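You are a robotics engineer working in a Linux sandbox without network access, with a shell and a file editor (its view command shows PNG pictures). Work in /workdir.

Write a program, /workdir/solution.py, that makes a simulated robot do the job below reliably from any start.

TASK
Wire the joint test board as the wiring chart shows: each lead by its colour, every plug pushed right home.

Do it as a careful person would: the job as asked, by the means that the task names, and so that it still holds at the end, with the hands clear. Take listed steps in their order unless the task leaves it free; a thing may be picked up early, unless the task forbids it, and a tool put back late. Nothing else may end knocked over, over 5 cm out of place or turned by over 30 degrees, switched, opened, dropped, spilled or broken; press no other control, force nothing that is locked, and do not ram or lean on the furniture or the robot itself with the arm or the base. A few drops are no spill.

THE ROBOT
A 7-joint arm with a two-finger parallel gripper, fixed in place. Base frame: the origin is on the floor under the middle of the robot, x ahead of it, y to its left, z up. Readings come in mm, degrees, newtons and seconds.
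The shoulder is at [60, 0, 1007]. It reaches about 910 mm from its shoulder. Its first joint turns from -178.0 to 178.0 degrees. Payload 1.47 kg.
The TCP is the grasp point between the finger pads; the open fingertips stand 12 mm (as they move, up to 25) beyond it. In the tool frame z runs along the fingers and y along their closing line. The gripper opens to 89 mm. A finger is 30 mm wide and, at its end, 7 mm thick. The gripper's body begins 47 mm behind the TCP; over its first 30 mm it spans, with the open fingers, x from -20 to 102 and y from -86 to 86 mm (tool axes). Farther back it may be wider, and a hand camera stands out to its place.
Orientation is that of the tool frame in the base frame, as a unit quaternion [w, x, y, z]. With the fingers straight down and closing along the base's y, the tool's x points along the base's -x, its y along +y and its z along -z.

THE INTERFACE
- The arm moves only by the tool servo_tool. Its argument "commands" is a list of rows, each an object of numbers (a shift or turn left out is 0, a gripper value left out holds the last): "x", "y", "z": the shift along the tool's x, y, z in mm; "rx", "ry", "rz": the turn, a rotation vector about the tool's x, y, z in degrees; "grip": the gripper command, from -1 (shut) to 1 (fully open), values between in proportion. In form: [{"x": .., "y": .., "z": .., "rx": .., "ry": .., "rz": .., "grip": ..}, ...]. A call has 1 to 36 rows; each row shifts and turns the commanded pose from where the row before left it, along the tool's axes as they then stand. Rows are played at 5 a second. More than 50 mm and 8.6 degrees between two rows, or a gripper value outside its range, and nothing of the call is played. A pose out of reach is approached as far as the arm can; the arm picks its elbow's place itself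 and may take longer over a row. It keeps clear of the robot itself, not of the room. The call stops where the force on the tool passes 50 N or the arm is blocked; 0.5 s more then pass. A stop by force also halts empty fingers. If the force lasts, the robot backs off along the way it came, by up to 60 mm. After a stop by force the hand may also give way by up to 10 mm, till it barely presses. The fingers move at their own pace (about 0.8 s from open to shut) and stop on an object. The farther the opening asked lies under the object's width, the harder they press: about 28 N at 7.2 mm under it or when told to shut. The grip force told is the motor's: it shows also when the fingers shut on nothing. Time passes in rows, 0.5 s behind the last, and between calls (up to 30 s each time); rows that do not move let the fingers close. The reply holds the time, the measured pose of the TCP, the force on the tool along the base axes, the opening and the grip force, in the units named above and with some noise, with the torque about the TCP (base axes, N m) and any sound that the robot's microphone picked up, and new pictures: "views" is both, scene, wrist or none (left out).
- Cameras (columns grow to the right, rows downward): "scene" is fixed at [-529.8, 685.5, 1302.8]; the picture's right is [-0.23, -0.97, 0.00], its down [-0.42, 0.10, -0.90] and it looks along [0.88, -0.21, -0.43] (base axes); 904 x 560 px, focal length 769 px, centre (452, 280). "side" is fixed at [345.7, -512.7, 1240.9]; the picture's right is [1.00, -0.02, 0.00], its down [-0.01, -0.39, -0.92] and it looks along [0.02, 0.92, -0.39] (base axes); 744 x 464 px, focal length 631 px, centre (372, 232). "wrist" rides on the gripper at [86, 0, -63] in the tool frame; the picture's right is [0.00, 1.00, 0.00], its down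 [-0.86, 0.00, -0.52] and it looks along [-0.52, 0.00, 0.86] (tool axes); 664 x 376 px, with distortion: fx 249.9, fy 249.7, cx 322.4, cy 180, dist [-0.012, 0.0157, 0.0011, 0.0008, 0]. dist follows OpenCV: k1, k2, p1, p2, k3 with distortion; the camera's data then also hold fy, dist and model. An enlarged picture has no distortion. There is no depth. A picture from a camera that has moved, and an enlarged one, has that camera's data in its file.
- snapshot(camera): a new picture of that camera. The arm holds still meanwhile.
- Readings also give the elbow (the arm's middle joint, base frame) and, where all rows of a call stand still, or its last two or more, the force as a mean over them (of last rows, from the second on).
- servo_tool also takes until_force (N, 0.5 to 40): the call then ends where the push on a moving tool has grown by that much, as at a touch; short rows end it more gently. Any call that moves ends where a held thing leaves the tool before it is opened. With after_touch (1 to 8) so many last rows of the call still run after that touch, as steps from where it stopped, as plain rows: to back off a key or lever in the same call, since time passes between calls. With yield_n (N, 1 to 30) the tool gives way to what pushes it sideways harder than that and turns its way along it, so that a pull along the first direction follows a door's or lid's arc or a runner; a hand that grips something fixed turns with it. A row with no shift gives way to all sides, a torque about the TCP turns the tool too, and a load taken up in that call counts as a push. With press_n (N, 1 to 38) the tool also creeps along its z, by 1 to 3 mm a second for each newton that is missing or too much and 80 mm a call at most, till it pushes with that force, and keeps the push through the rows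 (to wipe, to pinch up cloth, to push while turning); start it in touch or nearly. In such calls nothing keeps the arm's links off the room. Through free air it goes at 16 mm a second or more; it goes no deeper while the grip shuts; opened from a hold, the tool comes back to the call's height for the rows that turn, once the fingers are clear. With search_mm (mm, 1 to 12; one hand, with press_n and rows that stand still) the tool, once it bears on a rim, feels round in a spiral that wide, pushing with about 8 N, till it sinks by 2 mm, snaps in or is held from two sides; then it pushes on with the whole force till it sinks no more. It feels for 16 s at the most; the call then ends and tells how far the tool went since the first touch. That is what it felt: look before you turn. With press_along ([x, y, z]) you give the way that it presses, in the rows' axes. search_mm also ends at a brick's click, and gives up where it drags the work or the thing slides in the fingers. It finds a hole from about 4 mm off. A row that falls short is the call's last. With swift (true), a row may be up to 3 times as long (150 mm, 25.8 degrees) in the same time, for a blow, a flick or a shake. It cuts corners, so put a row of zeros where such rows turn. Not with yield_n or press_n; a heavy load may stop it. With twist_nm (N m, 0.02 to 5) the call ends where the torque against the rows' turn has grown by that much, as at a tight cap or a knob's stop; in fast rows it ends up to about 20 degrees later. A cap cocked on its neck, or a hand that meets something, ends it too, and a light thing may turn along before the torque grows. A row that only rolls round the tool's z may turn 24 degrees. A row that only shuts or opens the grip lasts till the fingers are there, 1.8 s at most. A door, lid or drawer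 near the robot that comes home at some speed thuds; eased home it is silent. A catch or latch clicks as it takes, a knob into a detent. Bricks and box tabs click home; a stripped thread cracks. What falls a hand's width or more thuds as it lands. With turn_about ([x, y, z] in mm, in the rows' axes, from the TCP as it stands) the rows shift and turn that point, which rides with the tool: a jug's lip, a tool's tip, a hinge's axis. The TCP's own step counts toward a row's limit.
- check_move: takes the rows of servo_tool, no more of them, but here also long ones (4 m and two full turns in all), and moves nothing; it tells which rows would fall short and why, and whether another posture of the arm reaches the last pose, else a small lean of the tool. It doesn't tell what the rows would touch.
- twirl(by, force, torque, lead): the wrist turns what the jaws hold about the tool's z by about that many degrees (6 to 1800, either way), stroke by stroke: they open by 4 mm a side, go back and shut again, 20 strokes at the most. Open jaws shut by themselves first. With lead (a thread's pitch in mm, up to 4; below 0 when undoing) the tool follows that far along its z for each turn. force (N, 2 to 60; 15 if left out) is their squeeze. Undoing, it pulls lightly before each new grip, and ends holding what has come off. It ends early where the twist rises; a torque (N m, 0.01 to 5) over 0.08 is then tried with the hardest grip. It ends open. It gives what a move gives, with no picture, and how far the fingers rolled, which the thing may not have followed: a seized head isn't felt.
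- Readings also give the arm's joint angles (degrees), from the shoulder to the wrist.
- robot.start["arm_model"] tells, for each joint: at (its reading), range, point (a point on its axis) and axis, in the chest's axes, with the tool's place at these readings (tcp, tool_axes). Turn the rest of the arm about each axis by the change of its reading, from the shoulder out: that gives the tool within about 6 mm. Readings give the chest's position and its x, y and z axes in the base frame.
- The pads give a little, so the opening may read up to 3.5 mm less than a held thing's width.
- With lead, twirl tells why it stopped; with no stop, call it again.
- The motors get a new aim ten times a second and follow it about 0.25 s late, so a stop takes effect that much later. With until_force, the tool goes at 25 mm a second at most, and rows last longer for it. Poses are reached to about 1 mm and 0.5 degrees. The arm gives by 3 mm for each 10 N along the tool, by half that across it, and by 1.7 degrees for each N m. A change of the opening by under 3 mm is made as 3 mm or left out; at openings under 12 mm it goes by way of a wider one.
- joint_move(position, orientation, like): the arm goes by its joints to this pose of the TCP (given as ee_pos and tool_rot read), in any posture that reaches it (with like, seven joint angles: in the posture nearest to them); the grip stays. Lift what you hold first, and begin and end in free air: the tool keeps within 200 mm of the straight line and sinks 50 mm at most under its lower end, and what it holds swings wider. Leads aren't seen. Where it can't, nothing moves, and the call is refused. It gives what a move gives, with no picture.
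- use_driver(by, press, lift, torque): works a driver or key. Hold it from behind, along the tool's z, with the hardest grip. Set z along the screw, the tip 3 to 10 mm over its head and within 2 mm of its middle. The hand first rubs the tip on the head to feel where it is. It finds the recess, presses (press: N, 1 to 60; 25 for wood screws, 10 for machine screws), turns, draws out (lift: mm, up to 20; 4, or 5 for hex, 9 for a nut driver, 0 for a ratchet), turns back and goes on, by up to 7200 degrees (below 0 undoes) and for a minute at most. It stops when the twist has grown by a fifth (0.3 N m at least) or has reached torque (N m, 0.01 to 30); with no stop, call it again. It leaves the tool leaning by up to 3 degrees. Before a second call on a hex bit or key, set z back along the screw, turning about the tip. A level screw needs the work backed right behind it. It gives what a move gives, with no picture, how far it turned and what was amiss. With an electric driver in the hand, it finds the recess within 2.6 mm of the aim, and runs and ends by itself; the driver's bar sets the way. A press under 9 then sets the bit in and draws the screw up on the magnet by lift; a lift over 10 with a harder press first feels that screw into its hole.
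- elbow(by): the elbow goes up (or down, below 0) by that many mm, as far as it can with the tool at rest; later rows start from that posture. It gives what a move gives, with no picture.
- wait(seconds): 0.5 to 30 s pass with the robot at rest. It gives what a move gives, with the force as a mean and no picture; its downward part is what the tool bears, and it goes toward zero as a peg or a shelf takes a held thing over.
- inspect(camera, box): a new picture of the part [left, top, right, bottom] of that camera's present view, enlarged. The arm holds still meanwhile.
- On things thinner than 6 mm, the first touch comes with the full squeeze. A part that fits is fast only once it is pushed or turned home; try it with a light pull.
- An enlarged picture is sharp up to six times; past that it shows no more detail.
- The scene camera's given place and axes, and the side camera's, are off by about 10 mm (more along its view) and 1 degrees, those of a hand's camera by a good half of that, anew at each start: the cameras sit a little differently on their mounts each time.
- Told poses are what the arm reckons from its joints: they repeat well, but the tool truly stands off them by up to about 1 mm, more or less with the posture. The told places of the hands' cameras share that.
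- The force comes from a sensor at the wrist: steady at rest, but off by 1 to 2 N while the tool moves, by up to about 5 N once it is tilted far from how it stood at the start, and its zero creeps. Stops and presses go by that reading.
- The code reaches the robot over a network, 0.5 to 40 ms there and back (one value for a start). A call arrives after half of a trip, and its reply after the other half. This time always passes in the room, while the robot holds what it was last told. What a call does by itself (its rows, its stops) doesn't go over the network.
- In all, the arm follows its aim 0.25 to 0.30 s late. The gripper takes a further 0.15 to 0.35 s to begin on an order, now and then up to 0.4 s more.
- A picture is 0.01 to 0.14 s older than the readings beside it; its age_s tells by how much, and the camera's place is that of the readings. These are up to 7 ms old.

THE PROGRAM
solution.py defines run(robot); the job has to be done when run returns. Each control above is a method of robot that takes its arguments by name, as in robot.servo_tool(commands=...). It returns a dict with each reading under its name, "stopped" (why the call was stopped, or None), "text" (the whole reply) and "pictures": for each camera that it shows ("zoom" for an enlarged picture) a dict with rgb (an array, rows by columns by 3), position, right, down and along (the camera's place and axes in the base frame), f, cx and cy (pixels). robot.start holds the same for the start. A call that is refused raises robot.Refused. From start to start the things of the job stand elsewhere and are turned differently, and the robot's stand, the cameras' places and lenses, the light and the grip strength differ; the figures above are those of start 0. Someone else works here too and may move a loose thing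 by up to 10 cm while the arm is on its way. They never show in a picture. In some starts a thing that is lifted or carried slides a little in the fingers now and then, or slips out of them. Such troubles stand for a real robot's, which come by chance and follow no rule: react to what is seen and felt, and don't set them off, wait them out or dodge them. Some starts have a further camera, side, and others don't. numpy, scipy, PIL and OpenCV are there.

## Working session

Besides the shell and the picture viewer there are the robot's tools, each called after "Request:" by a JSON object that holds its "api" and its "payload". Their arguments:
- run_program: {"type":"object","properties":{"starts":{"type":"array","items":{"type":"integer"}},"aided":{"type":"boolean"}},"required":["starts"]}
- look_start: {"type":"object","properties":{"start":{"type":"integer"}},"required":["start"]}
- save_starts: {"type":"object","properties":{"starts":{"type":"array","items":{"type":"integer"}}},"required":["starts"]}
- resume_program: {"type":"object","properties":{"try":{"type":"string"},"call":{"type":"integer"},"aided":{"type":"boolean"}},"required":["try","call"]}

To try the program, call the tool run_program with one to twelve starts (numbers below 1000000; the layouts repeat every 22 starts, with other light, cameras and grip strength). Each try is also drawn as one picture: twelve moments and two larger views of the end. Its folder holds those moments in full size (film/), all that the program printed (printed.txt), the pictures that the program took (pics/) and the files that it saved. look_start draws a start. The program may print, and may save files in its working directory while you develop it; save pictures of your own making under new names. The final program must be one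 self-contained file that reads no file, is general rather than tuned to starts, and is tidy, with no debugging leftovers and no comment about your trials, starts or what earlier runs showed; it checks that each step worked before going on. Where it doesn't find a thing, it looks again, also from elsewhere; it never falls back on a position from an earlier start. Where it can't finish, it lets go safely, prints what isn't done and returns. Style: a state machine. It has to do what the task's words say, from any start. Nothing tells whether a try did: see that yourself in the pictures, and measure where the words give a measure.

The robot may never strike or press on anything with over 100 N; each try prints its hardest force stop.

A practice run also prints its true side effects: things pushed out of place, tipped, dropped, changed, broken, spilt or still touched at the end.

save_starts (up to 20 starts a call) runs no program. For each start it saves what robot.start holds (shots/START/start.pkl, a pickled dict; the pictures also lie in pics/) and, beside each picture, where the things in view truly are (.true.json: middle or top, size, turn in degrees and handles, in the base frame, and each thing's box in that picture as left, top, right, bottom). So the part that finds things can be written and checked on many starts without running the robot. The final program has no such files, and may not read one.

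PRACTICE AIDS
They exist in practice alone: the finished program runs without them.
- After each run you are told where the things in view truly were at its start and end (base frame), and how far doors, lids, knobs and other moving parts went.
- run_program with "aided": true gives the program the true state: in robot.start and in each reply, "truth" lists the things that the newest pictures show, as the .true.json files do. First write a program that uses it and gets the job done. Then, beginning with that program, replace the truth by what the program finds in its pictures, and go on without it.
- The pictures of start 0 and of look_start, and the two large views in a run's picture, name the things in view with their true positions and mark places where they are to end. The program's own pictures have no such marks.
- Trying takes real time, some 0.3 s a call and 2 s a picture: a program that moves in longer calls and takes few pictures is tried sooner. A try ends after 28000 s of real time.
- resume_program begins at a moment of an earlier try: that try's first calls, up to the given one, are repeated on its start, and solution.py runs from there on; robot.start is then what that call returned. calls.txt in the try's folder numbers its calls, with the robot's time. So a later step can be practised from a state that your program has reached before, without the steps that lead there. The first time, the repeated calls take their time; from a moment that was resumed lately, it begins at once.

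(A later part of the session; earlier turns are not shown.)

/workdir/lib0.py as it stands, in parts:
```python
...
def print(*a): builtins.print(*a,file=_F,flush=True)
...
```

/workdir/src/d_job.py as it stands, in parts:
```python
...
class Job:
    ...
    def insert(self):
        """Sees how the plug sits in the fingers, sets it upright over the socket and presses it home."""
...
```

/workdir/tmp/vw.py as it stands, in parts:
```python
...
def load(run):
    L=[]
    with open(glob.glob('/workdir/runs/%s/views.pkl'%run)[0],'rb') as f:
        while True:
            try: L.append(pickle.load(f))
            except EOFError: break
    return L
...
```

```bash
cd /workdir && cat src/a_base.py
```

```text
"""Wires the joint test board as its chart shows.

The board is measured with the wrist camera. Each lead is then wired plug by plug: find the
plug, pick it up, see how it sits in the fingers and press it into its socket until it snaps.
Lengths are in mm, angles in degrees, forces in N.
"""
import itertools
import math
from collections import Counter, namedtuple

import cv2
import numpy as np
from scipy import ndimage, optimize
from scipy.spatial.transform import Rotation

# The chart: the sockets of each lead. The front row comes first, as the other plug then comes
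# to rest clear of the board.
WIRING = {
    "red": ("POWER", "24 V OUT"),
    "grey": ("DRIVE ENCODER", "JOINT ENCODER"),
    "blue": ("CH B", "FORCE"),
    "yellow": ("CH A", "CURRENT"),
}

# The board's frame: x to the right, y to the back, z up from the table.
SOCKETS = {
    "24 V OUT": (-91, 49, 55), "JOINT ENCODER": (0, 49, 55), "FORCE": (92, 49, 44),
    "POWER": (-105, -50, 44), "DRIVE ENCODER": (-52, -50, 44), "CURRENT": (1, -50, 44),
    "CH A": (63, -50, 44), "CH B": (108, -50, 44),
}
Block = namedtuple("Block", "x0 x1 y0 y1 top colour")
BLOCKS = (
    Block(-140, 140, -100, 100, 10, "metal"),
    Block(-131, -51, 11, 87, 55, "grey"), Block(-39, 39, 11, 87, 55, "orange"),
    Block(51, 131, 11, 87, 44, "green"), Block(-132, 28, -88, -12, 44, "blue"),
    Block(39, 131, -88, -12, 44, "grey"),
)
PLATE = 21.4  # side of the pale square round each socket
MAT_HEIGHT = 8
TABLE_COLOUR = np.array([160, 155, 150])  # pictures are balanced to give the table this colour

# A plug's frame: the origin in its front face, x toward the cable, y across its width.
Plug = namedtuple("Plug", "width pin keyed")
PLUGS = {"red": Plug(14, 10, False), "grey": Plug(16, 14, True),
         "blue": Plug(14, 15, False), "yellow": Plug(14, 15, False)}
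BODY_LENGTH, BODY_HEIGHT, RELIEF_END = 26, 14, 36

FINGER_TIP, FINGER_HALF_WIDTH = 25, 15
OPENING = 32  # the fingers' opening round a plug

X, Y, UP = np.eye(3)


# ---------------------------------------------------------------------------------- geometry

def unit(v):
    return v / np.maximum(np.linalg.norm(v, axis=-1, keepdims=True), 1e-9)


def turn(axis, degrees):
    return Rotation.from_rotvec(np.multiply.outer(np.radians(degrees), axis)).as_matrix()


def heading(azimuth):
    return turn(UP, azimuth) @ X


def azimuth_of(v):
    return math.degrees(math.atan2(v[1], v[0]))


def wrap(degrees):
    return (degrees + 180) % 360 - 180


def attitude(azimuth, tilt):
    """Axes with z down and x toward the azimuth, then x raised by the tilt."""
    return turn(UP, azimuth) @ turn(X, 180) @ turn(Y, tilt)


class Pose:
    def __init__(self, axes, place):
        self.axes, self.place = np.asarray(axes, float), np.asarray(place, float)

    def __matmul__(self, other):
        return Pose(self.axes @ other.axes, self.outer(other.place))

    def inverse(self):
        return Pose(self.axes.T, -self.place @ self.axes)

    def outer(self, points):
        return np.asarray(points) @ self.axes.T + self.place

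    def inner(self, points):
        return (np.asarray(points) - self.place) @ self.axes

    def shifted(self, shift):
        return Pose(self.axes, self.place + shift)

    def backed(self, distance):
        return self.shifted(-distance * self.axes[:, 2])

    def angle_to(self, other):
        return math.degrees(Rotation.from_matrix(self.axes.T @ other.axes).magnitude())

    @property
    def azimuth(self):
        return azimuth_of(self.axes[:, 1]) + 90


def small_pose(values):
    return Pose(Rotation.from_rotvec(values[3:], degrees=True).as_matrix(), values[:3])


def grid(xs, ys, zs):
    return np.stack(np.meshgrid(xs, ys, zs, indexing="ij"), -1).astype(float)


def corners(box):
    return grid(box[0:2], box[2:4], box[4:6]).reshape(-1, 3)


def filling(box, spacing):
    sides = [np.linspace(a, b, math.ceil((b - a) / spacing) + 1) for a, b in zip(box[::2], box[1::2])]
    return grid(*sides).reshape(-1, 3)


# ----------------------------------------------------------------------------------- the arm

def finger_boxes(opening):
    """The fingers and their links as boxes (x0, x1, y0, y1, z0, z1) in the tool's frame."""
    pad, half = opening / 2, FINGER_HALF_WIDTH
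    right = [(-half, half, pad, pad + 7, 5, FINGER_TIP), (-half, half, pad, pad + 15, -22, 5),
             (-half, half, pad, pad + 28, -38, -20), (-half, half, pad, pad + 42, -50, -36)]
    return right + [(x0, x1, -y1, -y0, z0, z1) for x0, x1, y0, y1, z0, z1 in right]


# The open hand as points: the fingers, then, with a margin, the body, its box, camera and wrist.
HAND = np.concatenate([filling(box, 5) for box in finger_boxes(OPENING)] + [filling(box, 12) for box in (
    (-23, 23, -58, 58, -65, -44), (-28, 28, -52, 52, -90, -65), (-35, 35, -50, 50, -120, -90),
    (-43, 43, -45, 45, -250, -120),
    (-57, -32, -21, 21, -119, -75), (66, 94, -16, 16, -97, -57), (80, 106, -16, 16, -97, -72),
    (30, 80, -10, 10, -120, -85))])


class Kinematics:
    """The arm's joints, to tell which poses it reaches comfortably and in what posture."""

    def __init__(self, start):
        model = start["arm_model"]
        chest = Pose(np.transpose(start["chest axes"]), start["chest position"])
        self.zero = np.array(model["at"])
        self.low, self.high = np.transpose(model["range"])
        self.points = chest.outer(model["point"])
        self.axes = unit(np.array(model["axis"]) @ chest.axes.T)
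        self.tool = chest @ Pose(np.transpose(model["tool_axes"]), model["tcp"])
        self.shoulder = self.points[1]

    def bearing(self, place):
        return azimuth_of(place - self.shoulder)

    def forward(self, joints):
        turns = Rotation.from_rotvec(self.axes * np.radians(joints - self.zero)[:, None])
        link, points, axes = Pose(np.eye(3), np.zeros(3)), [], []
        for point, axis, rotation in zip(self.points, self.axes, turns.as_matrix()):
            points.append(link.outer(point))
            axes.append(link.axes @ axis)
            link = link @ Pose(rotation, point - rotation @ point)
        return link @ self.tool, np.array(points), np.array(axes)

    def posture(self, pose):
        """Joint angles with the elbow up and clear of all limits, or None."""
        bearing = self.bearing(pose.backed(240).place)
        joints = np.array([bearing, 0, 0, 110, 0, 50, -wrap(pose.azimuth - bearing)])
        for _ in range(40):
            tool, points, axes = self.forward(joints)
            miss = np.r_[(pose.place - tool.place) / 300,
                         Rotation.from_matrix(pose.axes @ tool.axes.T).as_rotvec()]
            if np.abs(miss).max() < 1e-3:
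                wrist = points[5] - self.shoulder
                return joints if 228 < np.linalg.norm(wrist) < 634 and wrist[2] > -195 else None
            jacobian = np.r_[np.cross(axes, tool.place - points).T / 300, axes.T]
            jacobian[:, 2] = 0
            step = np.degrees(jacobian.T @ np.linalg.solve(
                jacobian @ jacobian.T + 1e-3 * np.eye(6), miss))
            step *= min(1, 20 / max(np.abs(step).max(), 1e-9))
            joints = np.clip(joints + step, self.low + 3, self.high - 3)
        return None


class Arm:
    def __init__(self, robot):
        self.robot = robot
        self.reading = robot.start
        self.kinematics = Kinematics(robot.start)
        self.wide = View(robot.start["pictures"]["wrist"])
        self.mount = self.pose.inverse() @ self.wide.pose
        self.mount_error = small_pose(np.zeros(6))
        self.gain = None

    @property
    def pose(self):
        w, x, y, z = self.reading["tool_rot"]
        return Pose(Rotation.from_quat([x, y, z, w]).as_matrix(), self.reading["ee_pos"])

    @property
    def width(self):
        return self.reading["width"]

    def reaches(self, *poses):
        return all(self.kinematics.posture(pose) is not None for pose in poses)

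    def is_at(self, pose):
        return np.linalg.norm(pose.place - self.pose.place) < 4 and pose.angle_to(self.pose) < 3

    def rows(self, start, end, step):
        """Rows along a straight line that never turn the wrist through its limit."""
        bearing = self.kinematics.bearing(start.place)
        sweep = wrap(self.kinematics.bearing(end.place) - bearing)
        spin = sweep + wrap(end.azimuth - bearing - sweep) - wrap(start.azimuth - bearing)
        rest = Rotation.from_matrix(start.axes.T @ turn(UP, -spin) @ end.axes).as_rotvec()
        count = math.ceil(max(np.linalg.norm(end.place - start.place) / step,
                              (abs(spin) + math.degrees(np.linalg.norm(rest))) / 8.4, 1))
        rows, last = [], start
        for share in np.arange(1, count + 1) / count:
            axes = turn(UP, share * spin) @ start.axes @ Rotation.from_rotvec(share * rest).as_matrix()
            pose = Pose(axes, start.place + share * (end.place - start.place))
            change = last.inverse() @ pose
            values = np.r_[change.place, Rotation.from_matrix(change.axes).as_rotvec(degrees=True)]
            rows.append(dict(zip(("x", "y", "z", "rx", "ry", "rz"), values.tolist())))
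            last = pose
        return rows

    def move(self, *poses, step=45, opening=None, **options):
        """Goes through the poses and tells whether the tool came to the last one."""
        path = (self.pose,) + poses
        rows = [row for start, end in zip(path, poses) for row in self.rows(start, end, step)]
        if opening is not None:
            rows[0]["grip"] = opening / 44.5 - 1
        for first in range(0, len(rows), 36):
            self.reading = self.robot.servo_tool(commands=rows[first:first + 36], **options)
            if self.reading["stopped"]:
                break
        return self.is_at(poses[-1])

    def jump(self, pose):
        """Goes by the joints, through free air, and ends with the elbow up."""
        joints = self.kinematics.posture(pose)
        if joints is None:
            return False
        x, y, z, w = Rotation.from_matrix(pose.axes).as_quat().tolist()
        try:
            self.reading = self.robot.joint_move(
                position=pose.place.tolist(), orientation=[w, x, y, z], like=joints.tolist())
        except self.robot.Refused:
            return self.move(pose)
        return self.is_at(pose)

    def grip(self, opening):
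        self.reading = self.robot.servo_tool(commands=[{"grip": opening / 44.5 - 1}])

    def wait(self, seconds):
        self.reading = self.robot.wait(seconds=seconds)

    def press_down(self, force, **options):
        """Presses straight down and tells whether something was heard to snap."""
        self.reading = self.robot.servo_tool(
            commands=[{}] * 4, press_n=force, press_along=(-UP @ self.pose.axes).tolist(), **options)
        return any(line.startswith("heard") and "snap" in line
                   for line in self.reading["text"].splitlines())

    def look(self, target=None, span=None):
        """A wrist picture, span mm wide round the target, or else the whole view."""
        height, width = self.wide.rgb.shape[:2]
        box = [0, 0, width, height]
        if target is not None:
            local = (self.pose @ self.mount).inner(target)
            half = min(self.wide.focal * span / 2 / local[2] / width, 0.5) * np.array([width, height])
            middle = self.wide.centre + self.wide.focal * local[:2] / local[2]
            middle = np.clip(middle, half, [width, height] - half)
            box = [int(v) for v in np.r_[middle - half, middle + half]]
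        picture = self.robot.inspect(camera="wrist", box=box)["pictures"]["zoom"]
        view = View(picture, self.mount_error, self.gain)
        view.hide([self.pose.outer(corners(box)) for box in finger_boxes(self.width)])
        return view


# ---------------------------------------------------------------------------------- pictures

class View:
    """A picture and the pinhole camera that took it."""

    def __init__(self, picture, mount_error=None, gain=None):
        self.rgb = picture["rgb"].astype(np.float32)
        if gain is None:
            paleness = self.rgb.min(2)
            low, high = np.percentile(paleness, [80, 97])
            gain = TABLE_COLOUR / np.median(self.rgb[(paleness >= low) & (paleness <= high)], 0)
        self.gain = gain
        self.rgb *= gain
        self.told = Pose(np.transpose([picture[k] for k in ("right", "down", "along")]), picture["position"])
        self.pose = self.told if mount_error is None else self.told @ mount_error
        self.focal = picture["f"]
        self.centre = np.array([picture["cx"], picture["cy"]])
        self.clear = np.ones(self.rgb.shape[:2], np.float32)

    def project(self, points):
        local = self.pose.inner(points)
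        return self.centre - 0.5 + self.focal * local[..., :2] / np.maximum(local[..., 2:], 1)

    def scale(self, point):
        """Pixels for each mm at that point."""
        return self.focal / max(self.pose.inner(point)[2], 50)

    def sample(self, image, points):
        """The image's values where the points show; 0 outside it."""
        pixels = np.clip(self.project(points), -9, 9999).astype(np.float32)
        values = cv2.remap(image, pixels.reshape(len(pixels), -1, 2), None, cv2.INTER_LINEAR)
        return values.reshape(pixels.shape[:-1] + image.shape[2:])

    def hide(self, solids):
        """Marks what these convex solids cover as not clear."""
        for points in solids:
            cv2.fillConvexPoly(self.clear, cv2.convexHull(self.project(points).astype(np.int32)), 0)


# --------------------------------------------------------------------------------- the board

MODULE_HUES = {"orange": (10, 34), "green": (100, 165), "blue": (205, 240)}


def spot_board(view, shoulder):
    """The board's rough pose from its three coloured modules, or None."""
    hsv = cv2.cvtColor(cv2.GaussianBlur(view.rgb, (0, 0), 1) / 255, cv2.COLOR_RGB2HSV)
    cell, top = 4, shoulder[2] - 208
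    steps = np.arange(-1000, 1000, cell)
    plane = grid(steps, steps, [top])[:, :, 0]
    blobs, model = [], []
    for block in BLOCKS:
        if block.colour not in MODULE_HUES:
            continue
        low, high = MODULE_HUES[block.colour]
        vivid = 0.55 if block.colour == "orange" else 0.33
        mask = (hsv[..., 0] > low) & (hsv[..., 0] < high) & (hsv[..., 1] > vivid) & (hsv[..., 2] > 0.13)
        mask = (view.sample(mask.astype(np.float32), plane) > 0.5).astype(np.uint8)
        mask = cv2.morphologyEx(mask, cv2.MORPH_CLOSE, np.ones((5, 5)))
        mask = cv2.morphologyEx(mask, cv2.MORPH_OPEN, np.ones((5, 5)))
        _, _, stats, middles = cv2.connectedComponentsWithStats(mask)
        share = stats[1:, 4] * cell ** 2 / ((block.x1 - block.x0) * (block.y1 - block.y0))
        blobs.append([complex(*(steps[0] + cell * m[::-1])) for m in middles[1:][(share > 0.12) & (share < 3)]])
        model.append(complex(block.x0 + block.x1, block.y0 + block.y1) / 2)
    model, best, pose = np.array(model), 45, None
    for seen in map(np.array, itertools.product(*blobs)):
        spin = np.vdot(model - model.mean(), seen - seen.mean())
        spin /= abs(spin)
        origin = seen.mean() - spin * model.mean()
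        misfit = np.abs(origin + spin * model - seen).max()
        if misfit < best:
            best, pose = misfit, Pose(turn(UP, np.angle(spin, deg=True)), [origin.real, origin.imag, top - 49])
    return pose


def find_plates(view, board, names, reach):
    """Where the socket plates show, within reach mm of where they should: {name: pixel}."""
    cell = 0.25
    steps = np.arange(-14, 14 + cell / 2, cell)
    ring = np.maximum.outer(np.abs(steps), np.abs(steps)) - PLATE / 2
    inside, outside = (ring < 0) & (ring > -2.5), (ring > 0) & (ring < 2.5)
    template = (inside / inside.sum() - outside / outside.sum()).astype(np.float32)
    steps = np.arange(-14 - reach, 14 + reach + cell / 2, cell)
    patch = grid(steps, steps, [0])[:, :, 0]
    paleness = view.rgb.min(2)
    found = {}
    for name in names:
        image = view.sample(paleness, board.outer(patch + SOCKETS[name]))
        response = cv2.matchTemplate(image, template, cv2.TM_CCORR)
        i, j = np.unravel_index(response.argmax(), response.shape)
        window = image[i:i + len(ring), j:j + len(ring)]
        pale, dark = np.percentile(window[inside & (ring < -1)], 3), np.percentile(window[outside & (ring > 1)], 90)
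        if pale > 1.25 * dark + 10 and min(i, j) > 0 and max(i, j) < len(response) - 1:
            peak = np.maximum(response - 0.93 * response[i, j], 0)
            shift = cell * np.array(ndimage.center_of_mass(peak)) - reach
            found[name] = view.project(board.outer(np.r_[shift, 0] + SOCKETS[name]))
    return found


def fit_board(board, sightings):
    """The board's pose, the camera's mounting error and the misfit in mm, from (view, plates) pairs."""
    def unpack(values):
        return board @ Pose(turn(UP, values[3]), values[:3]), small_pose(values[4:])

    def misses(values):
        pose, error = unpack(values)
        result = []
        for view, plates in sightings:
            view.pose = view.told @ error
            for name, pixel in plates.items():
                socket = pose.outer(SOCKETS[name])
                result.extend((view.project(socket) - pixel) / view.scale(socket))
        return np.r_[result, values[2] / 30, values[4:7] / 15, values[7:] / 2]

    fit = optimize.least_squares(misses, np.zeros(10), loss="soft_l1", f_scale=0.5)
    return unpack(fit.x) + (np.median(np.abs(misses(fit.x)[:-7])),)
```

```bash
cd /workdir && cat src/b_table.py src/d_job.py
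```

```text
class Table:
    """A map round the board: how high things stand, where the mat lies and where the top is bare."""

    CELL = 2
    XS, YS = np.arange(-500, 800, CELL), np.arange(-550, 450, CELL)

    def __init__(self, board):
        self.board = board
        self.top = board.place[2]
        self.cells = grid(self.XS, self.YS, [0])[:, :, 0]
        self.mat, self.bare = np.zeros((2,) + self.cells.shape[:2], bool)
        self.blocks = np.zeros(self.mat.shape)
        for block in BLOCKS:
            self.blocks[self.index([block.x0 - 2, block.y0 - 2])[0]:self.index([block.x1 + 4, block.y1])[0],
                        self.index([block.x0, block.y0 - 2])[1]:self.index([block.x1, block.y1 + 4])[1]] = block.top
        self.heights = self.blocks.copy()

    def index(self, local):
        cells = np.rint((np.asarray(local)[..., :2] - [self.XS[0], self.YS[0]]) / self.CELL).astype(int)
        return np.clip(cells[..., 0], 0, len(self.XS) - 1), np.clip(cells[..., 1], 0, len(self.YS) - 1)

    def at(self, layer, points):
        return layer[self.index(self.board.inner(points))]

    def update(self, view):
        points = self.board.outer(self.cells + MAT_HEIGHT / 2 * UP)
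        seen = view.sample(cv2.erode(view.clear, np.ones((9, 9))), points) > 0.99
        colour = view.sample(cv2.GaussianBlur(view.rgb, (0, 0), 1.5), points) + 1
        light = colour.sum(2) / TABLE_COLOUR.sum()
        cool = (colour[..., 2] - colour[..., 0]) / (colour[..., 2] + colour[..., 0])
        green = colour[..., 1] / (colour[..., 2] + colour[..., 0])
        mat = (light > 0.36) & (light < 0.75) & (cool > 0.06) & (cool < 0.22) & (green > 0.5)
        bare = (light > 0.8) & (np.abs(cool + 0.03) < 0.04)
        self.bare[seen] = (mat | bare)[seen]
        mat = cv2.morphologyEx(np.where(seen, mat, self.mat).astype(np.uint8), cv2.MORPH_CLOSE, np.ones((19, 19)))
        self.mat = cv2.morphologyEx(mat, cv2.MORPH_OPEN, np.ones((25, 25))) > 0

    def mat_middle(self):
        labels, count = ndimage.label(self.mat)
        if count:
            return self.board.outer(self.cells[labels == np.bincount(labels[self.mat]).argmax()].mean(0))
        return None

    def set_plugs(self, plugs):
        """Renews the heights, with these plugs and the first bit of their cables as obstacles."""
        self.heights = np.maximum(self.blocks, self.mat * MAT_HEIGHT)
        for plug in plugs:
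            points = plug.outer(np.r_[filling((0, BODY_LENGTH, -9, 9, -8, 8), 1.3), filling((0, RELIEF_END + 3, -6, 6, -6, 6), 1.3)])
            np.maximum.at(self.heights, self.index(self.board.inner(points)), points[:, 2] - self.top)

    def height_over(self, points):
        return points[..., 2] - self.top - self.at(self.heights, points)

    def clearance(self, tool):
        return self.height_over(tool.outer(HAND)).min()

    def resting_place(self, socket, shunned):
        """A bare spot, a loose cable's length from the socket, for the lead's other plug."""
        room = ndimage.distance_transform_edt(self.bare & (self.blocks == 0)) * self.CELL
        offset = (self.cells - SOCKETS[socket])[..., :2]
        distance = np.linalg.norm(offset, axis=-1)
        bearing = np.degrees(np.arctan2(offset[..., 1], offset[..., 0]))
        cost = 2 * np.maximum(40 - room, 0) + 0.6 * np.abs(distance - 165) + 0.2 * np.abs(wrap(bearing + 35))
        for spot in shunned:
            cost += np.maximum(60 - np.linalg.norm(self.cells - self.board.inner(spot), axis=-1), 0)
        cost[(room == 0) | (self.cells[..., 1] > 60) | (distance > 220)] += 1000
        return self.board.outer(self.cells[np.unravel_index(cost.argmin(), cost.shape)])


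# ----------------------------------------------------------------------------------- the job

def grasp_of(lean, depth):
    """The tool in a plug's frame. The fingers lean by that much and end just behind its front face."""
    c, s = math.cos(math.radians(lean)), math.sin(math.radians(lean))
    return Pose(turn(Y, -lean), [3 + FINGER_HALF_WIDTH * c + FINGER_TIP * s, 0,
                                 BODY_HEIGHT / 2 - 0.7 + depth - FINGER_TIP * c - FINGER_HALF_WIDTH * s])


class Job:
    """The state machine: each state is a method that returns the next one."""

    def __init__(self, robot):
        self.robot = robot
        self.arm = Arm(robot)
        self.board = self.table = None
        self.seated = {}  # socket: its plug's pose in the board's frame
        self.tries = Counter()
        self.colour = self.socket = None  # the lead at work, and the socket it goes to next
        self.expected = None  # where its loose plug should lie
        self.shunned = []  # resting places that have been tried for it
        self.views = self.plug = self.grasp = None  # the plug found, and the tool's pose on it
        self.held = None  # the plug's pose in the tool's frame
        self.target = None  # the plug's pose when it is home

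    def run(self):
        state = self.survey
        while state:
            state = state()

    # Helpers

    @property
    def anchor(self):
        """The socket that already holds the lead's other plug, if any."""
        return next((name for name in WIRING[self.colour] if name in self.seated), None)

    def holding(self):
        return abs(self.arm.width - PLUGS[self.colour].width) < 3

    def mark_obstacles(self, loose=(), but=None):
        self.table.set_plugs([self.board @ plug for name, plug in self.seated.items() if name != but] + list(loose))

    def viewpoint(self, target, axes, height, back=0, side=0):
        """The tool's pose that puts the camera that far over, behind and beside the target."""
        across = axes[:, 1]
        camera = target + height * UP + side * across - back * np.cross(UP, across)
        return Pose(axes, camera - axes @ self.arm.mount.place)

    def viewpoints(self, target, height, sides):
        """Poses side by side from which the camera looks down on the target."""
        bearing = self.arm.kinematics.bearing(target)
        for tilt, swing in itertools.product((28, 40, 15, 52), (0, 25, -25, 55, -55)):
            axes = attitude(bearing + swing, tilt)
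            back = height * math.tan(math.radians(tilt - 20))
            poses = [self.viewpoint(target, axes, height, back, side) for side in sides]
            if self.arm.reaches(*poses):
                return poses
        return []

    def reachable(self, pose):
        """That pose, drawn toward the shoulder as far as it must be."""
        inward = -heading(self.arm.kinematics.bearing(pose.place))
        shifted = (pose.shifted(inward * distance) for distance in range(0, 200, 20))
        return next((p for p in shifted if self.arm.reaches(p)), pose)

    def rise(self, height):
        pose = self.arm.pose
        if pose.place[2] < self.table.top + height:
            place = np.r_[pose.place[:2], self.table.top + height]
            self.arm.move(self.reachable(Pose(attitude(pose.azimuth, 25), place)))

    def let_go(self):
        self.arm.grip(OPENING)
        self.held = None
        self.arm.move(self.arm.pose.backed(45).shifted(8 * UP), step=15)
        self.rise(220)

    def plan_grasp(self, plug):
        """The best free and reachable grasp on a plug as (cost, the plug's pose, the tool's), or None."""
        options = []
        for face, roll in itertools.product(range(0, 360, 180 if PLUGS[self.colour].keyed else 90),
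                                            (0, -10, 10, -20, 20, -30, 30)):
            frame = plug @ Pose(turn(X, face + roll), np.zeros(3))
            if frame.axes[2, 2] > 0.3:
                continue
            for lean, depth in itertools.product((24, 21, 27, 18, 15, 12, 8, 0), (3, 1.5, 0, -1.5, -3)):
                cost = 0.25 * abs(roll) + 20 * abs(frame.axes[2, 1]) + abs(lean - 24) + 3 - depth + 4 * max(-depth, 0)
                options.append((cost, frame, lean, depth))
        out_of_reach = set()
        for cost, frame, lean, depth in sorted(options, key=lambda option: option[0]):
            tool = frame @ grasp_of(lean, depth)
            if (id(frame), lean) in out_of_reach or self.table.clearance(tool) < 0:
                continue
            if self.arm.reaches(tool, tool.backed(50)):
                return cost, frame, tool
            out_of_reach.add((id(frame), lean))
        return None

    def plan_insertion(self, swings=None):
        """The plug's pose in its socket that leaves the hand most room, or None."""
        if swings is None:
            swings = (0,) if PLUGS[self.colour].keyed else range(-75, 76, 15)
        options = []
        for swing in swings:
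            target = self.board @ Pose(attitude(90 + swing, 90), SOCKETS[self.socket])
            tool = target @ self.held.inverse()
            heights = self.table.height_over(tool.outer(HAND))
            room = heights[HAND[:, 2] < 0].min()
            if heights[HAND[:, 2] >= 0].min() > 0 and room > -4:
                options.append((0.1 * abs(swing) - min(room, 15), target, tool))
        for _, target, tool in sorted(options, key=lambda option: option[0]):
            if self.arm.reaches(tool, tool.shifted(60 * UP)):
                return target
        return None

    # States

    def survey(self):
        """Finds the board and measures it, and with it the wrist camera's mounting."""
        self.tries["survey"] += 1
        if self.tries["survey"] > 6:
            return self.finish
        arm, shoulder = self.arm, self.arm.kinematics.shoulder
        guesses = [spot_board(View(self.robot.snapshot(camera="scene")["pictures"]["scene"]), shoulder)]
        places = [guess.place for guess in guesses if guess]
        places += [shoulder + 560 * heading(bearing) - 257 * UP for bearing in (60, 10, 110, -40, -90)]
        for place in places:
            poses = self.viewpoints(place, 400, [0])
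            if poses and arm.jump(poses[0]):
                arm.grip(0)
                views = [arm.look()]
                board = spot_board(views[0], shoulder)
                if board:
                    break
        else:
            return self.survey
        middle = board.outer([0, 0, 45])
        bearing = arm.kinematics.bearing(middle)
        for swing, tilt, back, side in ((-35, 15, -20, -60), (-10, 50, 150, -50), (15, 40, 90, 110), (40, 22, 10, 40)):
            pose = self.reachable(self.viewpoint(middle, attitude(bearing + swing, tilt), 260, back, side))
            if arm.move(pose):
                views.append(arm.look(middle, 400))
        arm.mount_error = small_pose(np.zeros(6))
        board = spot_board(views[-1], shoulder) or board
        for reach in (13, 5, 2):
            sightings = [(view, find_plates(view, board, SOCKETS, reach)) for view in views[1:]]
            if sum(len(plates) for _, plates in sightings) < 6:
                return self.survey
            board, error, misfit = fit_board(board, sightings)
        if misfit > 0.6:
            return self.survey
        arm.mount_error, self.board, self.table = error, board, Table(board)
        if arm.gain is None:
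            arm.gain = views[0].gain
        views[0].pose = views[0].told @ error
        self.table.update(views[0])
        return self.map_table

    def map_table(self):
        """Looks beside the board for the mat that the leads lie on."""
        mat = self.table.mat_middle()
        places = [] if mat is None else [mat]
        for place in places + [self.board.outer(local) for local in ((330, 0, 0), (-330, 0, 0))]:
            poses = self.viewpoints(place, 400, [0])
            if poses and self.arm.move(poses[0]):
                self.table.update(self.arm.look())
                if self.table.mat_middle() is not None:
                    break
        return self.choose

    def choose(self):
        for colour, sockets in WIRING.items():
            free = [name for name in sockets if name not in self.seated]
            if free and self.tries[colour] < 10:
                if colour != self.colour:
                    self.expected, self.shunned = None, []
                self.colour, self.socket = colour, free[0]
                self.tries[colour] += 1
                return self.find
        return self.check

    def find(self):
        """Looks for a loose plug of the lead, first where it should be and then farther afield."""
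        places = [] if self.expected is None else [(self.expected, 280)]
        if self.anchor:
            socket = np.array(SOCKETS[self.anchor]) * (1, 1, 0)
            places += [(self.board.outer(socket + shift), 560) for shift in ((50, -90, 0), (0, 70, 0))]
        else:
            mat = self.table.mat_middle()
            places += [] if mat is None else [(mat, 520)]
            places += [(self.board.outer(local), 560) for local in ((200, -130, 0), (0, -80, 0), (450, -80, 0), (200, 80, 0))]
        for place, span in places:
            self.views = []
            for pose in self.viewpoints(place, 300, (-110, 110)):
                if self.arm.move(pose) if self.views else self.arm.jump(pose):
                    self.views.append(self.arm.look(place, span))
                    self.table.update(self.views[-1])
            self.mark_obstacles()
            plugs = self.find_plugs(place, span) if len(self.views) == 2 else []
            plans = []
            for plug in plugs:
                self.mark_obstacles([other for other in plugs if other is not plug])
                plan = self.plan_grasp(plug)
                if plan:
                    plans.append((plan[0] + self.board.inner(plug.place)[0] / 25,) + plan[1:])
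            if plans:
                _, self.plug, self.grasp = min(plans, key=lambda plan: plan[0])
                self.expected = self.plug.place
                return self.pick
            if plugs:
                break
        return self.unplug if self.anchor else self.choose

    def pick(self):
        """Comes close, makes sure that the plug is still there and takes it."""
        arm = self.arm
        hover = self.grasp.backed(50)
        over = self.reachable(Pose(hover.axes, np.r_[hover.place[:2], max(hover.place[2], self.table.top + 180)]))
        plan = None
        if arm.move(over, hover, opening=OPENING):
            plug = self.confirm_plug(arm.look(self.plug.outer([13, 0, 0]), 130))
            self.mark_obstacles()
            plan = plug and self.plan_grasp(plug)
        if plan:
            _, self.plug, self.grasp = plan
            arm.move(self.grasp.backed(18), step=25)
            arm.move(self.grasp, step=5, until_force=10)
            if arm.is_at(self.grasp):
                arm.grip(0)
                if abs(arm.width - PLUGS[self.colour].width) < 1.2:
                    self.held = arm.pose.inverse() @ self.plug
                    self.held.place[1] = 0
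                    return self.carry
        self.let_go()
        return self.choose

    def carry(self):
        """Brings the plug over its socket. The first plug of a lead lays the other one down on the way."""
        arm, top = self.arm, self.table.top
        self.mark_obstacles()
        self.target = self.plan_insertion()
        if self.target is None:
            return self.put_down
        tool, start = self.target @ self.held.inverse(), arm.pose
        if self.anchor:
            path = [start.shifted(35 * UP), Pose(attitude(start.azimuth, 20), np.r_[start.place[:2], top + 150])]
            arm.move(*map(self.reachable, path), step=25)
        else:
            spot = self.table.resting_place(self.socket, self.shunned)
            self.shunned.append(spot)
            self.expected = spot
            axes, ahead = attitude(tool.azimuth, 10), heading(tool.azimuth)
            over = Pose(axes, spot - 60 * ahead + 340 * UP)
            path = [start.shifted(35 * UP), Pose(attitude(start.azimuth, 0), np.r_[start.place[:2], top + 345]), over]
            arm.move(*map(self.reachable, path), step=28)
            if self.holding():
                arm.wait(1.5)
                toward = unit((self.target.place - spot) * (1, 1, 0))
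                arm.move(over.shifted(-50 * UP),
                         Pose(attitude(tool.azimuth, 35), spot + 90 * toward - 30 * ahead + 190 * UP), step=16)
        if self.holding():
            self.target_seen = self.board_in_place()
            arm.move(tool.shifted(75 * UP), step=25)
        return self.insert if self.holding() else self.dropped

    def insert(self):
        """Sees how the plug sits in the fingers, sets it upright over the socket and presses it home."""
        arm, pin = self.arm, PLUGS[self.colour].pin
        for attempt in range(3):
            arm.move(self.target.shifted((pin + 14) * UP) @ self.held.inverse(), step=16)
            if not self.holding():
                return self.dropped
            self.held = self.measure_held(arm.look((arm.pose @ self.held).outer([15, 0, 0]), 64))
            if not arm.move(self.target.shifted((pin + 3) * UP) @ self.held.inverse(), step=6):
                continue
            snapped = arm.press_down(23, search_mm=4)
            if not self.holding():
                return self.dropped
            if snapped:
                self.seated[self.socket] = self.board.inverse() @ self.target
                self.let_go()
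                return self.choose
            arm.move(arm.pose.shifted(pin * UP), step=5)
        return self.put_down

    def put_down(self):
        self.let_go()
        return self.choose

    def dropped(self):
        self.expected = np.r_[self.arm.pose.place[:2], self.table.top]
        self.let_go()
        return self.choose

    def unplug(self):
        return self.choose

    def check(self):
        middle = self.board.outer([0, 0, 60])
        for pose in self.viewpoints(middle, 300, (-110, 110)):
            self.arm.move(pose)
            self.arm.look(middle, 380)
        return self.finish

    def finish(self):
        for colour, sockets in WIRING.items():
            for name in sockets:
                if name not in self.seated:
                    print(f"Not done: no {colour} plug is home in {name}.")


def run(robot):
    Job(robot).run()
```

```bash
cd /workdir && cat src/dev_truth.py src/dev_log.py tmp/sh.sh tmp/vw.py tmp/dv.py
```

```text
# ---- DEV truth in place of the plug perception
def _pose_of(t, pin):
    R = attitude(t['yaw'] + 90, 90 - t['tilt'])
    return Pose(R, np.array(t['centre']) - R[:, 0] * (18 - pin / 2))
def _find(self, place, span):
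    self.arm.reading = self.robot.servo_tool(commands=[{}], views='wrist')
    out = []
    for t in _truth(self.colour):
        p = _pose_of(t, PLUGS[self.colour].pin)
        if all(np.linalg.norm((self.board @ s).place - p.place) > 12 for s in self.seated.values()):
            low = self.table.height_over(p.outer(corners((0, 26, -7, 7, -7, 7)))).min()
            out.append(p.shifted(UP * max(0, min(1, -low))))
    return out
def _confirm(self, view):
    c = [p for p in _find(self, None, None) if np.linalg.norm(p.place - self.plug.place) < 15]
    return c[0] if c else None
def _board(self):
    self.arm.look(self.board.outer([0, 0, 45]), 380)
    t = min(_truth(self.colour), key=lambda t: np.linalg.norm(t['centre'] - self.arm.pose.place))
    pose = self.arm.pose @ self.held
    d = (90 - t['tilt']) - np.degrees(np.arcsin(pose.axes[2, 0]))
    theta = np.degrees(np.arcsin(-self.held.axes[2, 0])) + (d if abs(d) > 1 else 0)
    R = turn(Y, theta); c = self.arm.pose.inner(t['centre']) * (1, 0, 1)
    new = Pose(R, c - R[:, 0] * (18 - PLUGS[self.colour].pin / 2))
    log('held', self.held.place, '->', new.place, 'dtheta %.1f' % d)
    self.held = new
    return True
Job.find_plugs = _find
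Job.confirm_plug = _confirm
Job.board_in_place = _board
Job.measure_held = lambda self, view: self.held


# ---- DEV logging
import pickle, time, builtins
_F = open('dbg.txt', 'a')
def log(*a): builtins.print(*a, file=_F, flush=True)
_P = open('views.pkl', 'ab')
np.set_printoptions(precision=1, suppress=True, linewidth=200)
JOB = None
def _extra(r): return [l[:110] for l in r['text'].split('\n') if l.split(':')[0] not in ('time_s','ee_pos','tool_rot','wrist_force','wrist_torque','width','grip_force','joint angles','elbow','chest position','chest axes',"joints allow a turn about the tool's z of",'mean force')]
def _truth(colour=None):
    return [t for t in JOB.arm.reading.get('truth', []) if t['name'].endswith(' plug') and (colour is None or t['name'] == colour + ' plug')]
def _tl(): return [(t['centre'], t.get('yaw'), t.get('tilt')) for t in _truth(JOB.colour)] if JOB.colour else ''
def _wrap_arm(name):
    f = getattr(Arm, name)
    def g(self, *a, **k):
        r = f(self, *a, **k); d = self.reading
        log('   ', name, d['time_s'], r, d['ee_pos'], 'az%.0f' % self.pose.azimuth, 'J', [round(j) for j in d['joint angles']], 'F', d['wrist_force'], 'w', d['width'], _extra(d), _tl())
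        return r
    setattr(Arm, name, g)
for _n in ('move', 'jump', 'grip', 'wait', 'press_down'): _wrap_arm(_n)
_look = Arm.look
NPIC = [0]
def look(self, target=None, span=None):
    v = _look(self, target, span)
    raw = np.clip(np.rint(v.rgb / v.gain), 0, 255).astype(np.uint8)
    pz = lambda p: None if p is None else (p.axes, p.place)
    pickle.dump(dict(n=NPIC[0], state=JOB.state_name, colour=JOB.colour, socket=JOB.socket, png=cv2.imencode('.png', raw)[1], told=pz(v.told), f=v.focal, centre=v.centre, gain=v.gain,
        err=pz(self.mount_error), tool=pz(self.pose), width=self.width, truth=_truth(), target=target, span=span, board=pz(JOB.board), held=pz(JOB.held), plug=pz(JOB.plug),
        seated={k: pz(p) for k, p in JOB.seated.items()}, time=self.reading['time_s']), _P); _P.flush()
    log('    look', NPIC[0], span); NPIC[0] += 1
    return v
Arm.look = look
def _run(self):
    global JOB
    JOB = self
    state = self.survey
    while state:
        self.state_name = state.__name__
        t = time.process_time()
        log('##', state.__name__, self.colour, self.socket, self.arm.reading['time_s'])
        nxt = state()
        log('  cpu %.1f' % (time.process_time() - t))
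        if state.__name__ == 'survey' and self.board: log('board', self.board.place, round(azimuth_of(self.board.axes[:, 0]), 2), 'err', self.arm.mount_error.place, Rotation.from_matrix(self.arm.mount_error.axes).as_rotvec(degrees=True))
        if state.__name__ == 'carry' and self.expected is not None: log('spot', self.board.inner(self.expected), 'swing', self.target and round(wrap((self.board.inverse() @ self.target).azimuth - 90)))
        if state.__name__ in ('find', 'pick') and nxt.__name__ in ('pick', 'carry'):
            h = self.grasp.inverse() @ self.plug
            log('plug', self.board.inner(self.plug.place), 'az %.0f lean %.0f roll %.0f' % (azimuth_of((self.board.inverse() @ self.plug).axes[:, 0]), np.degrees(np.arcsin(self.plug.axes[2, 0])), np.degrees(np.arcsin(self.plug.axes[2, 1]))), 'theta %.0f' % np.degrees(np.arcsin(-h.axes[2, 0])), h.place)
        state = nxt
    builtins.print('t', self.arm.reading['time_s'], dict(self.tries))
Job.run = _run
#!/bin/bash
# sh.sh RUN T0 T1 WIDTH
awk -v a="$2" -v b="$3" '/^## /{t=$NF} t>=a&&t<b' /workdir/runs/$1/dbg.txt | grep -v 'cpu\|## choose' | sed -E 's/\.0([],])/\1/g; s/, /,/g; s/the commanded pose.{0,45}//; s/the tool went since the first touch/went/; s/stopped in row/stop/; s/it sank and bears again,or is held from two sides/sank/; s/the force on the tool changed by as much as was asked/touch/; s/out of reach,approached as far as the arm can/OOR/; s/^    //' | cut -c1-${4:-200}
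import pickle,cv2,sys,glob,numpy as np
sys.path.insert(0,'/workdir/tmp'); from mont import mont
def load(run):
    L=[]
    with open(glob.glob('/workdir/runs/%s/views.pkl'%run)[0],'rb') as f:
        while True:
            try: L.append(pickle.load(f))
            except EOFError: break
    return L
if __name__=='__main__':
    cols=int(sys.argv[1]); W=int(sys.argv[2]); ims=[]
    for a in sys.argv[3:]:
        run,sel=a.split(':'); L=load(run)
        idx=[i for i,d in enumerate(L) if d['state']==sel] if sel.isalpha() else eval('['+sel+']')
        for i in idx:
            d=L[i]; im=cv2.imdecode(d['png'],1)[...,::-1]; im=cv2.resize(im,(W,W*376//664),interpolation=cv2.INTER_AREA).copy()
            cv2.putText(im,'%s %d %s %s'%(run[-8:],i,d['state'],d['colour']),(3,12),0,0.45,(0,255,255),1); ims.append(im)
    mont(ims,cols,'/workdir/tmp/m1.png')
import sys,os,pickle,time; sys.path.insert(0,'/workdir/tmp')
from vw import load,mont
exec(''.join(open('/workdir/src/'+f).read() for f in ('a_base.py','b_table.py','c_plugs.py','d_job.py')),globals())
np.set_printoptions(precision=1,suppress=True,linewidth=200)
def view(d,err=None,gain='log'):
    R,p=d['told']
    pic=dict(rgb=cv2.imdecode(d['png'],1),right=R[:,0],down=R[:,1],along=R[:,2],position=p,f=d['f'],cx=d['centre'][0],cy=d['centre'][1])
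    v=View(pic,Pose(*d['err']) if err is None else err,d['gain'] if isinstance(gain,str) else gain)
    v.hide([Pose(*d['tool']).outer(corners(b)) for b in finger_boxes(d['width'])])
    return v
```

```bash
cd /workdir && python3 - <<'E'
import sys; sys.path.insert(0,'tmp')
from vw import load
for r in ('012_start0','012_start12','012_start21','012_start2'):
    L=load(r); print(r, ' '.join('%d:%s/%s'%(i,d['state'][:4],(d['colour'] or '-')[0]) for i,d in enumerate(L)))
E
python3 tmp/vw.py 3 560 012_start0:6,7,8,9,10,11,12,13,14,15,16,17
```

```text
012_start0 0:surv/- 1:surv/- 2:surv/- 3:surv/- 4:surv/- 5:map_/- 6:find/r 7:find/r 8:pick/r 9:carr/r 10:inse/r 11:find/r 12:find/r 13:pick/r 14:carr/r 15:inse/r 16:find/g 17:find/g 18:pick/g 19:carr/g 20:inse/g 21:find/g 22:find/g 23:pick/g 24:find/g 25:find/g 26:pick/g 27:carr/g 28:inse/g 29:find/b 30:find/b 31:pick/b 32:carr/b 33:inse/b 34:inse/b 35:inse/b 36:find/b 37:find/b 38:pick/b 39:carr/b 40:inse/b 41:find/y 42:find/y 43:pick/y 44:carr/y 45:inse/y 46:find/y 47:find/y 48:find/y 49:find/y 50:pick/y 51:find/y 52:find/y 53:pick/y 54:find/y 55:find/y 56:pick/y 57:find/y 58:find/y 59:pick/y 60:find/y 61:find/y 62:pick/y 63:find/y 64:find/y 65:pick/y 66:find/y 67:find/y 68:pick/y 69:find/y 70:find/y 71:pick/y 72:chec/y 73:chec/y
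012_start12 0:surv/- 1:surv/- 2:surv/- 3:surv/- 4:surv/- 5:surv/- 6:surv/- 7:surv/- 8:map_/- 9:find/r 10:find/r 11:pick/r 12:carr/r 13:inse/r 14:find/r 15:find/r 16:pick/r 17:carr/r 18:inse/r 19:find/g 20:find/g 21:pick/g 22:find/g 23:find/g 24:pick/g 25:carr/g 26:inse/g 27:inse/g 28:find/g 29:find/g 30:pick/g 31:find/g 32:find/g 33:pick/g 34:find/g 35:find/g 36:pick/g 37:find/g 38:find/g 39:pick/g 40:find/g 41:find/g 42:pick/g 43:find/g 44:find/g 45:pick/g 46:find/g 47:find/g 48:pick/g 49:find/g 50:find/g 51:pick/g 52:find/b 53:find/b 54:pick/b 55:carr/b 56:inse/b 57:find/b 58:find/b 59:pick/b 60:carr/b 61:inse/b 62:find/y 63:find/y 64:pick/y 65:carr/y 66:inse/y 67:find/y 68:find/y 69:pick/y 70:carr/y 71:inse/y 72:chec/y 73:chec/y
012_start21 0:surv/- 1:surv/- 2:surv/- 3:surv/- 4:surv/- 5:surv/- 6:surv/- 7:map_/- 8:find/r 9:find/r 10:pick/r 11:carr/r 12:inse/r 13:find/r 14:find/r 15:pick/r 16:carr/r 17:inse/r 18:find/g 19:find/g 20:pick/g 21:carr/g 22:inse/g 23:inse/g 24:find/g 25:find/g 26:pick/g 27:find/g 28:find/g 29:pick/g 30:find/g 31:find/g 32:pick/g 33:carr/g 34:inse/g 35:find/b 36:find/b 37:pick/b 38:carr/b 39:inse/b 40:inse/b 41:inse/b 42:find/b 43:find/b 44:pick/b 45:find/b 46:find/b 47:pick/b 48:find/b 49:find/b 50:pick/b 51:find/b 52:find/b 53:pick/b 54:find/b 55:find/b 56:pick/b 57:find/b 58:find/b 59:pick/b 60:find/b 61:find/b 62:pick/b 63:find/b 64:find/b 65:pick/b 66:find/b 67:find/b 68:pick/b 69:find/y 70:find/y 71:pick/y 72:carr/y 73:inse/y 74:inse/y 75:inse/y 76:find/y 77:find/y 78:pick/y 79:find/y 80:find/y 81:pick/y 82:carr/y 83:inse/y 84:find/y 85:find/y 86:pick/y 87:find/y 88:find/y 89:pick/y 90:carr/y 91:inse/y 92:inse/y 93:inse/y 94:find/y 95:find/y 96:pick/y 97:find/y 98:find/y 99:pick/y 100:find/y 101:find/y 102:pick/y 103:find/y 104:find/y 105:pick/y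 106:find/y 107:find/y 108:pick/y 109:chec/y 110:chec/y
012_start2 0:surv/- 1:surv/- 2:surv/- 3:surv/- 4:surv/- 5:surv/- 6:surv/- 7:surv/- 8:surv/- 9:surv/- 10:surv/- 11:surv/- 12:surv/- 13:surv/- 14:surv/- 15:surv/- 16:surv/- 17:surv/- 18:surv/- 19:surv/- 20:surv/- 21:surv/- 22:surv/- 23:surv/- 24:surv/- 25:surv/- 26:surv/- 27:surv/- 28:surv/- 29:surv/- 30:surv/- 31:surv/- 32:surv/- 33:surv/- 34:surv/- 35:surv/-
```

View /workdir/tmp/m1.png

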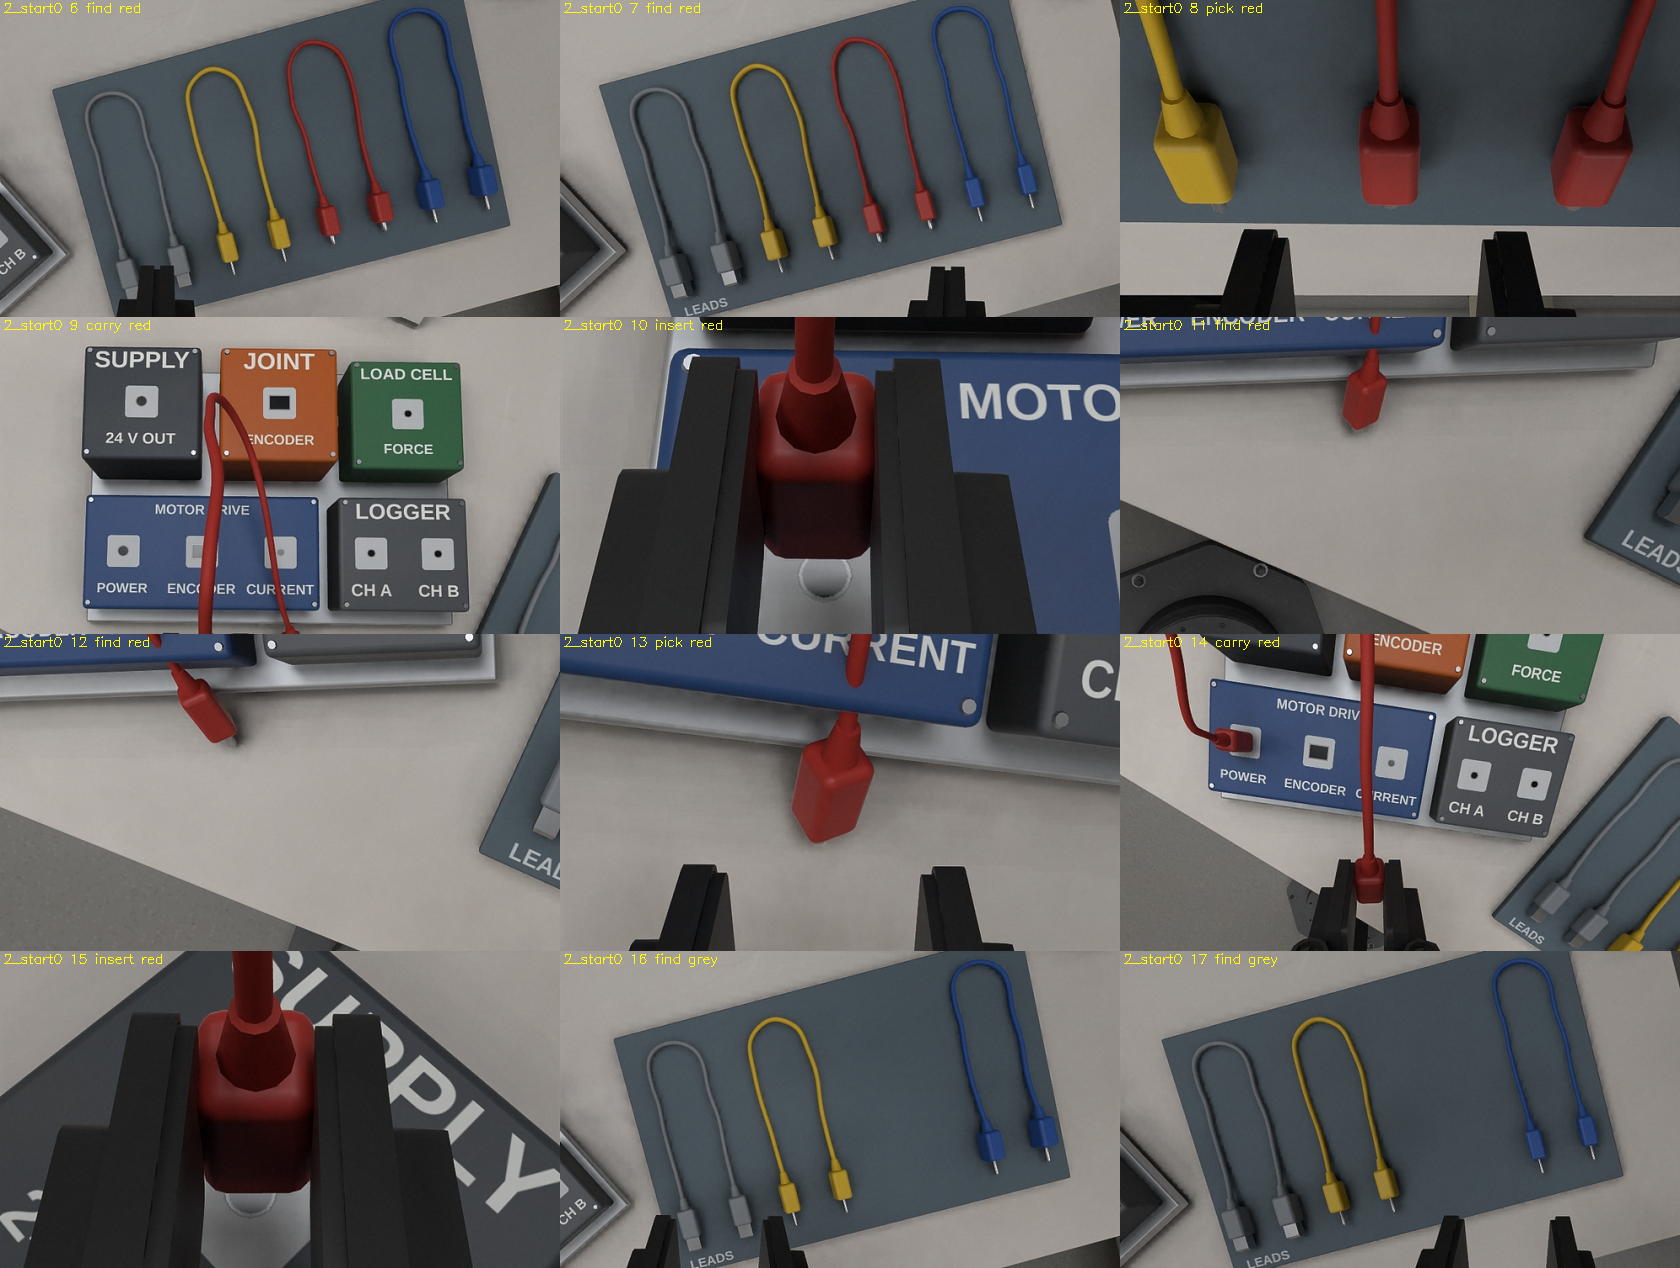

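```bash
cd /workdir && python3 tmp/vw.py 3 560 012_start0:18,20,21,22,23,24,25,26,28 012_start12:21,26,28,29,30,33
```

```text
(no output)
```

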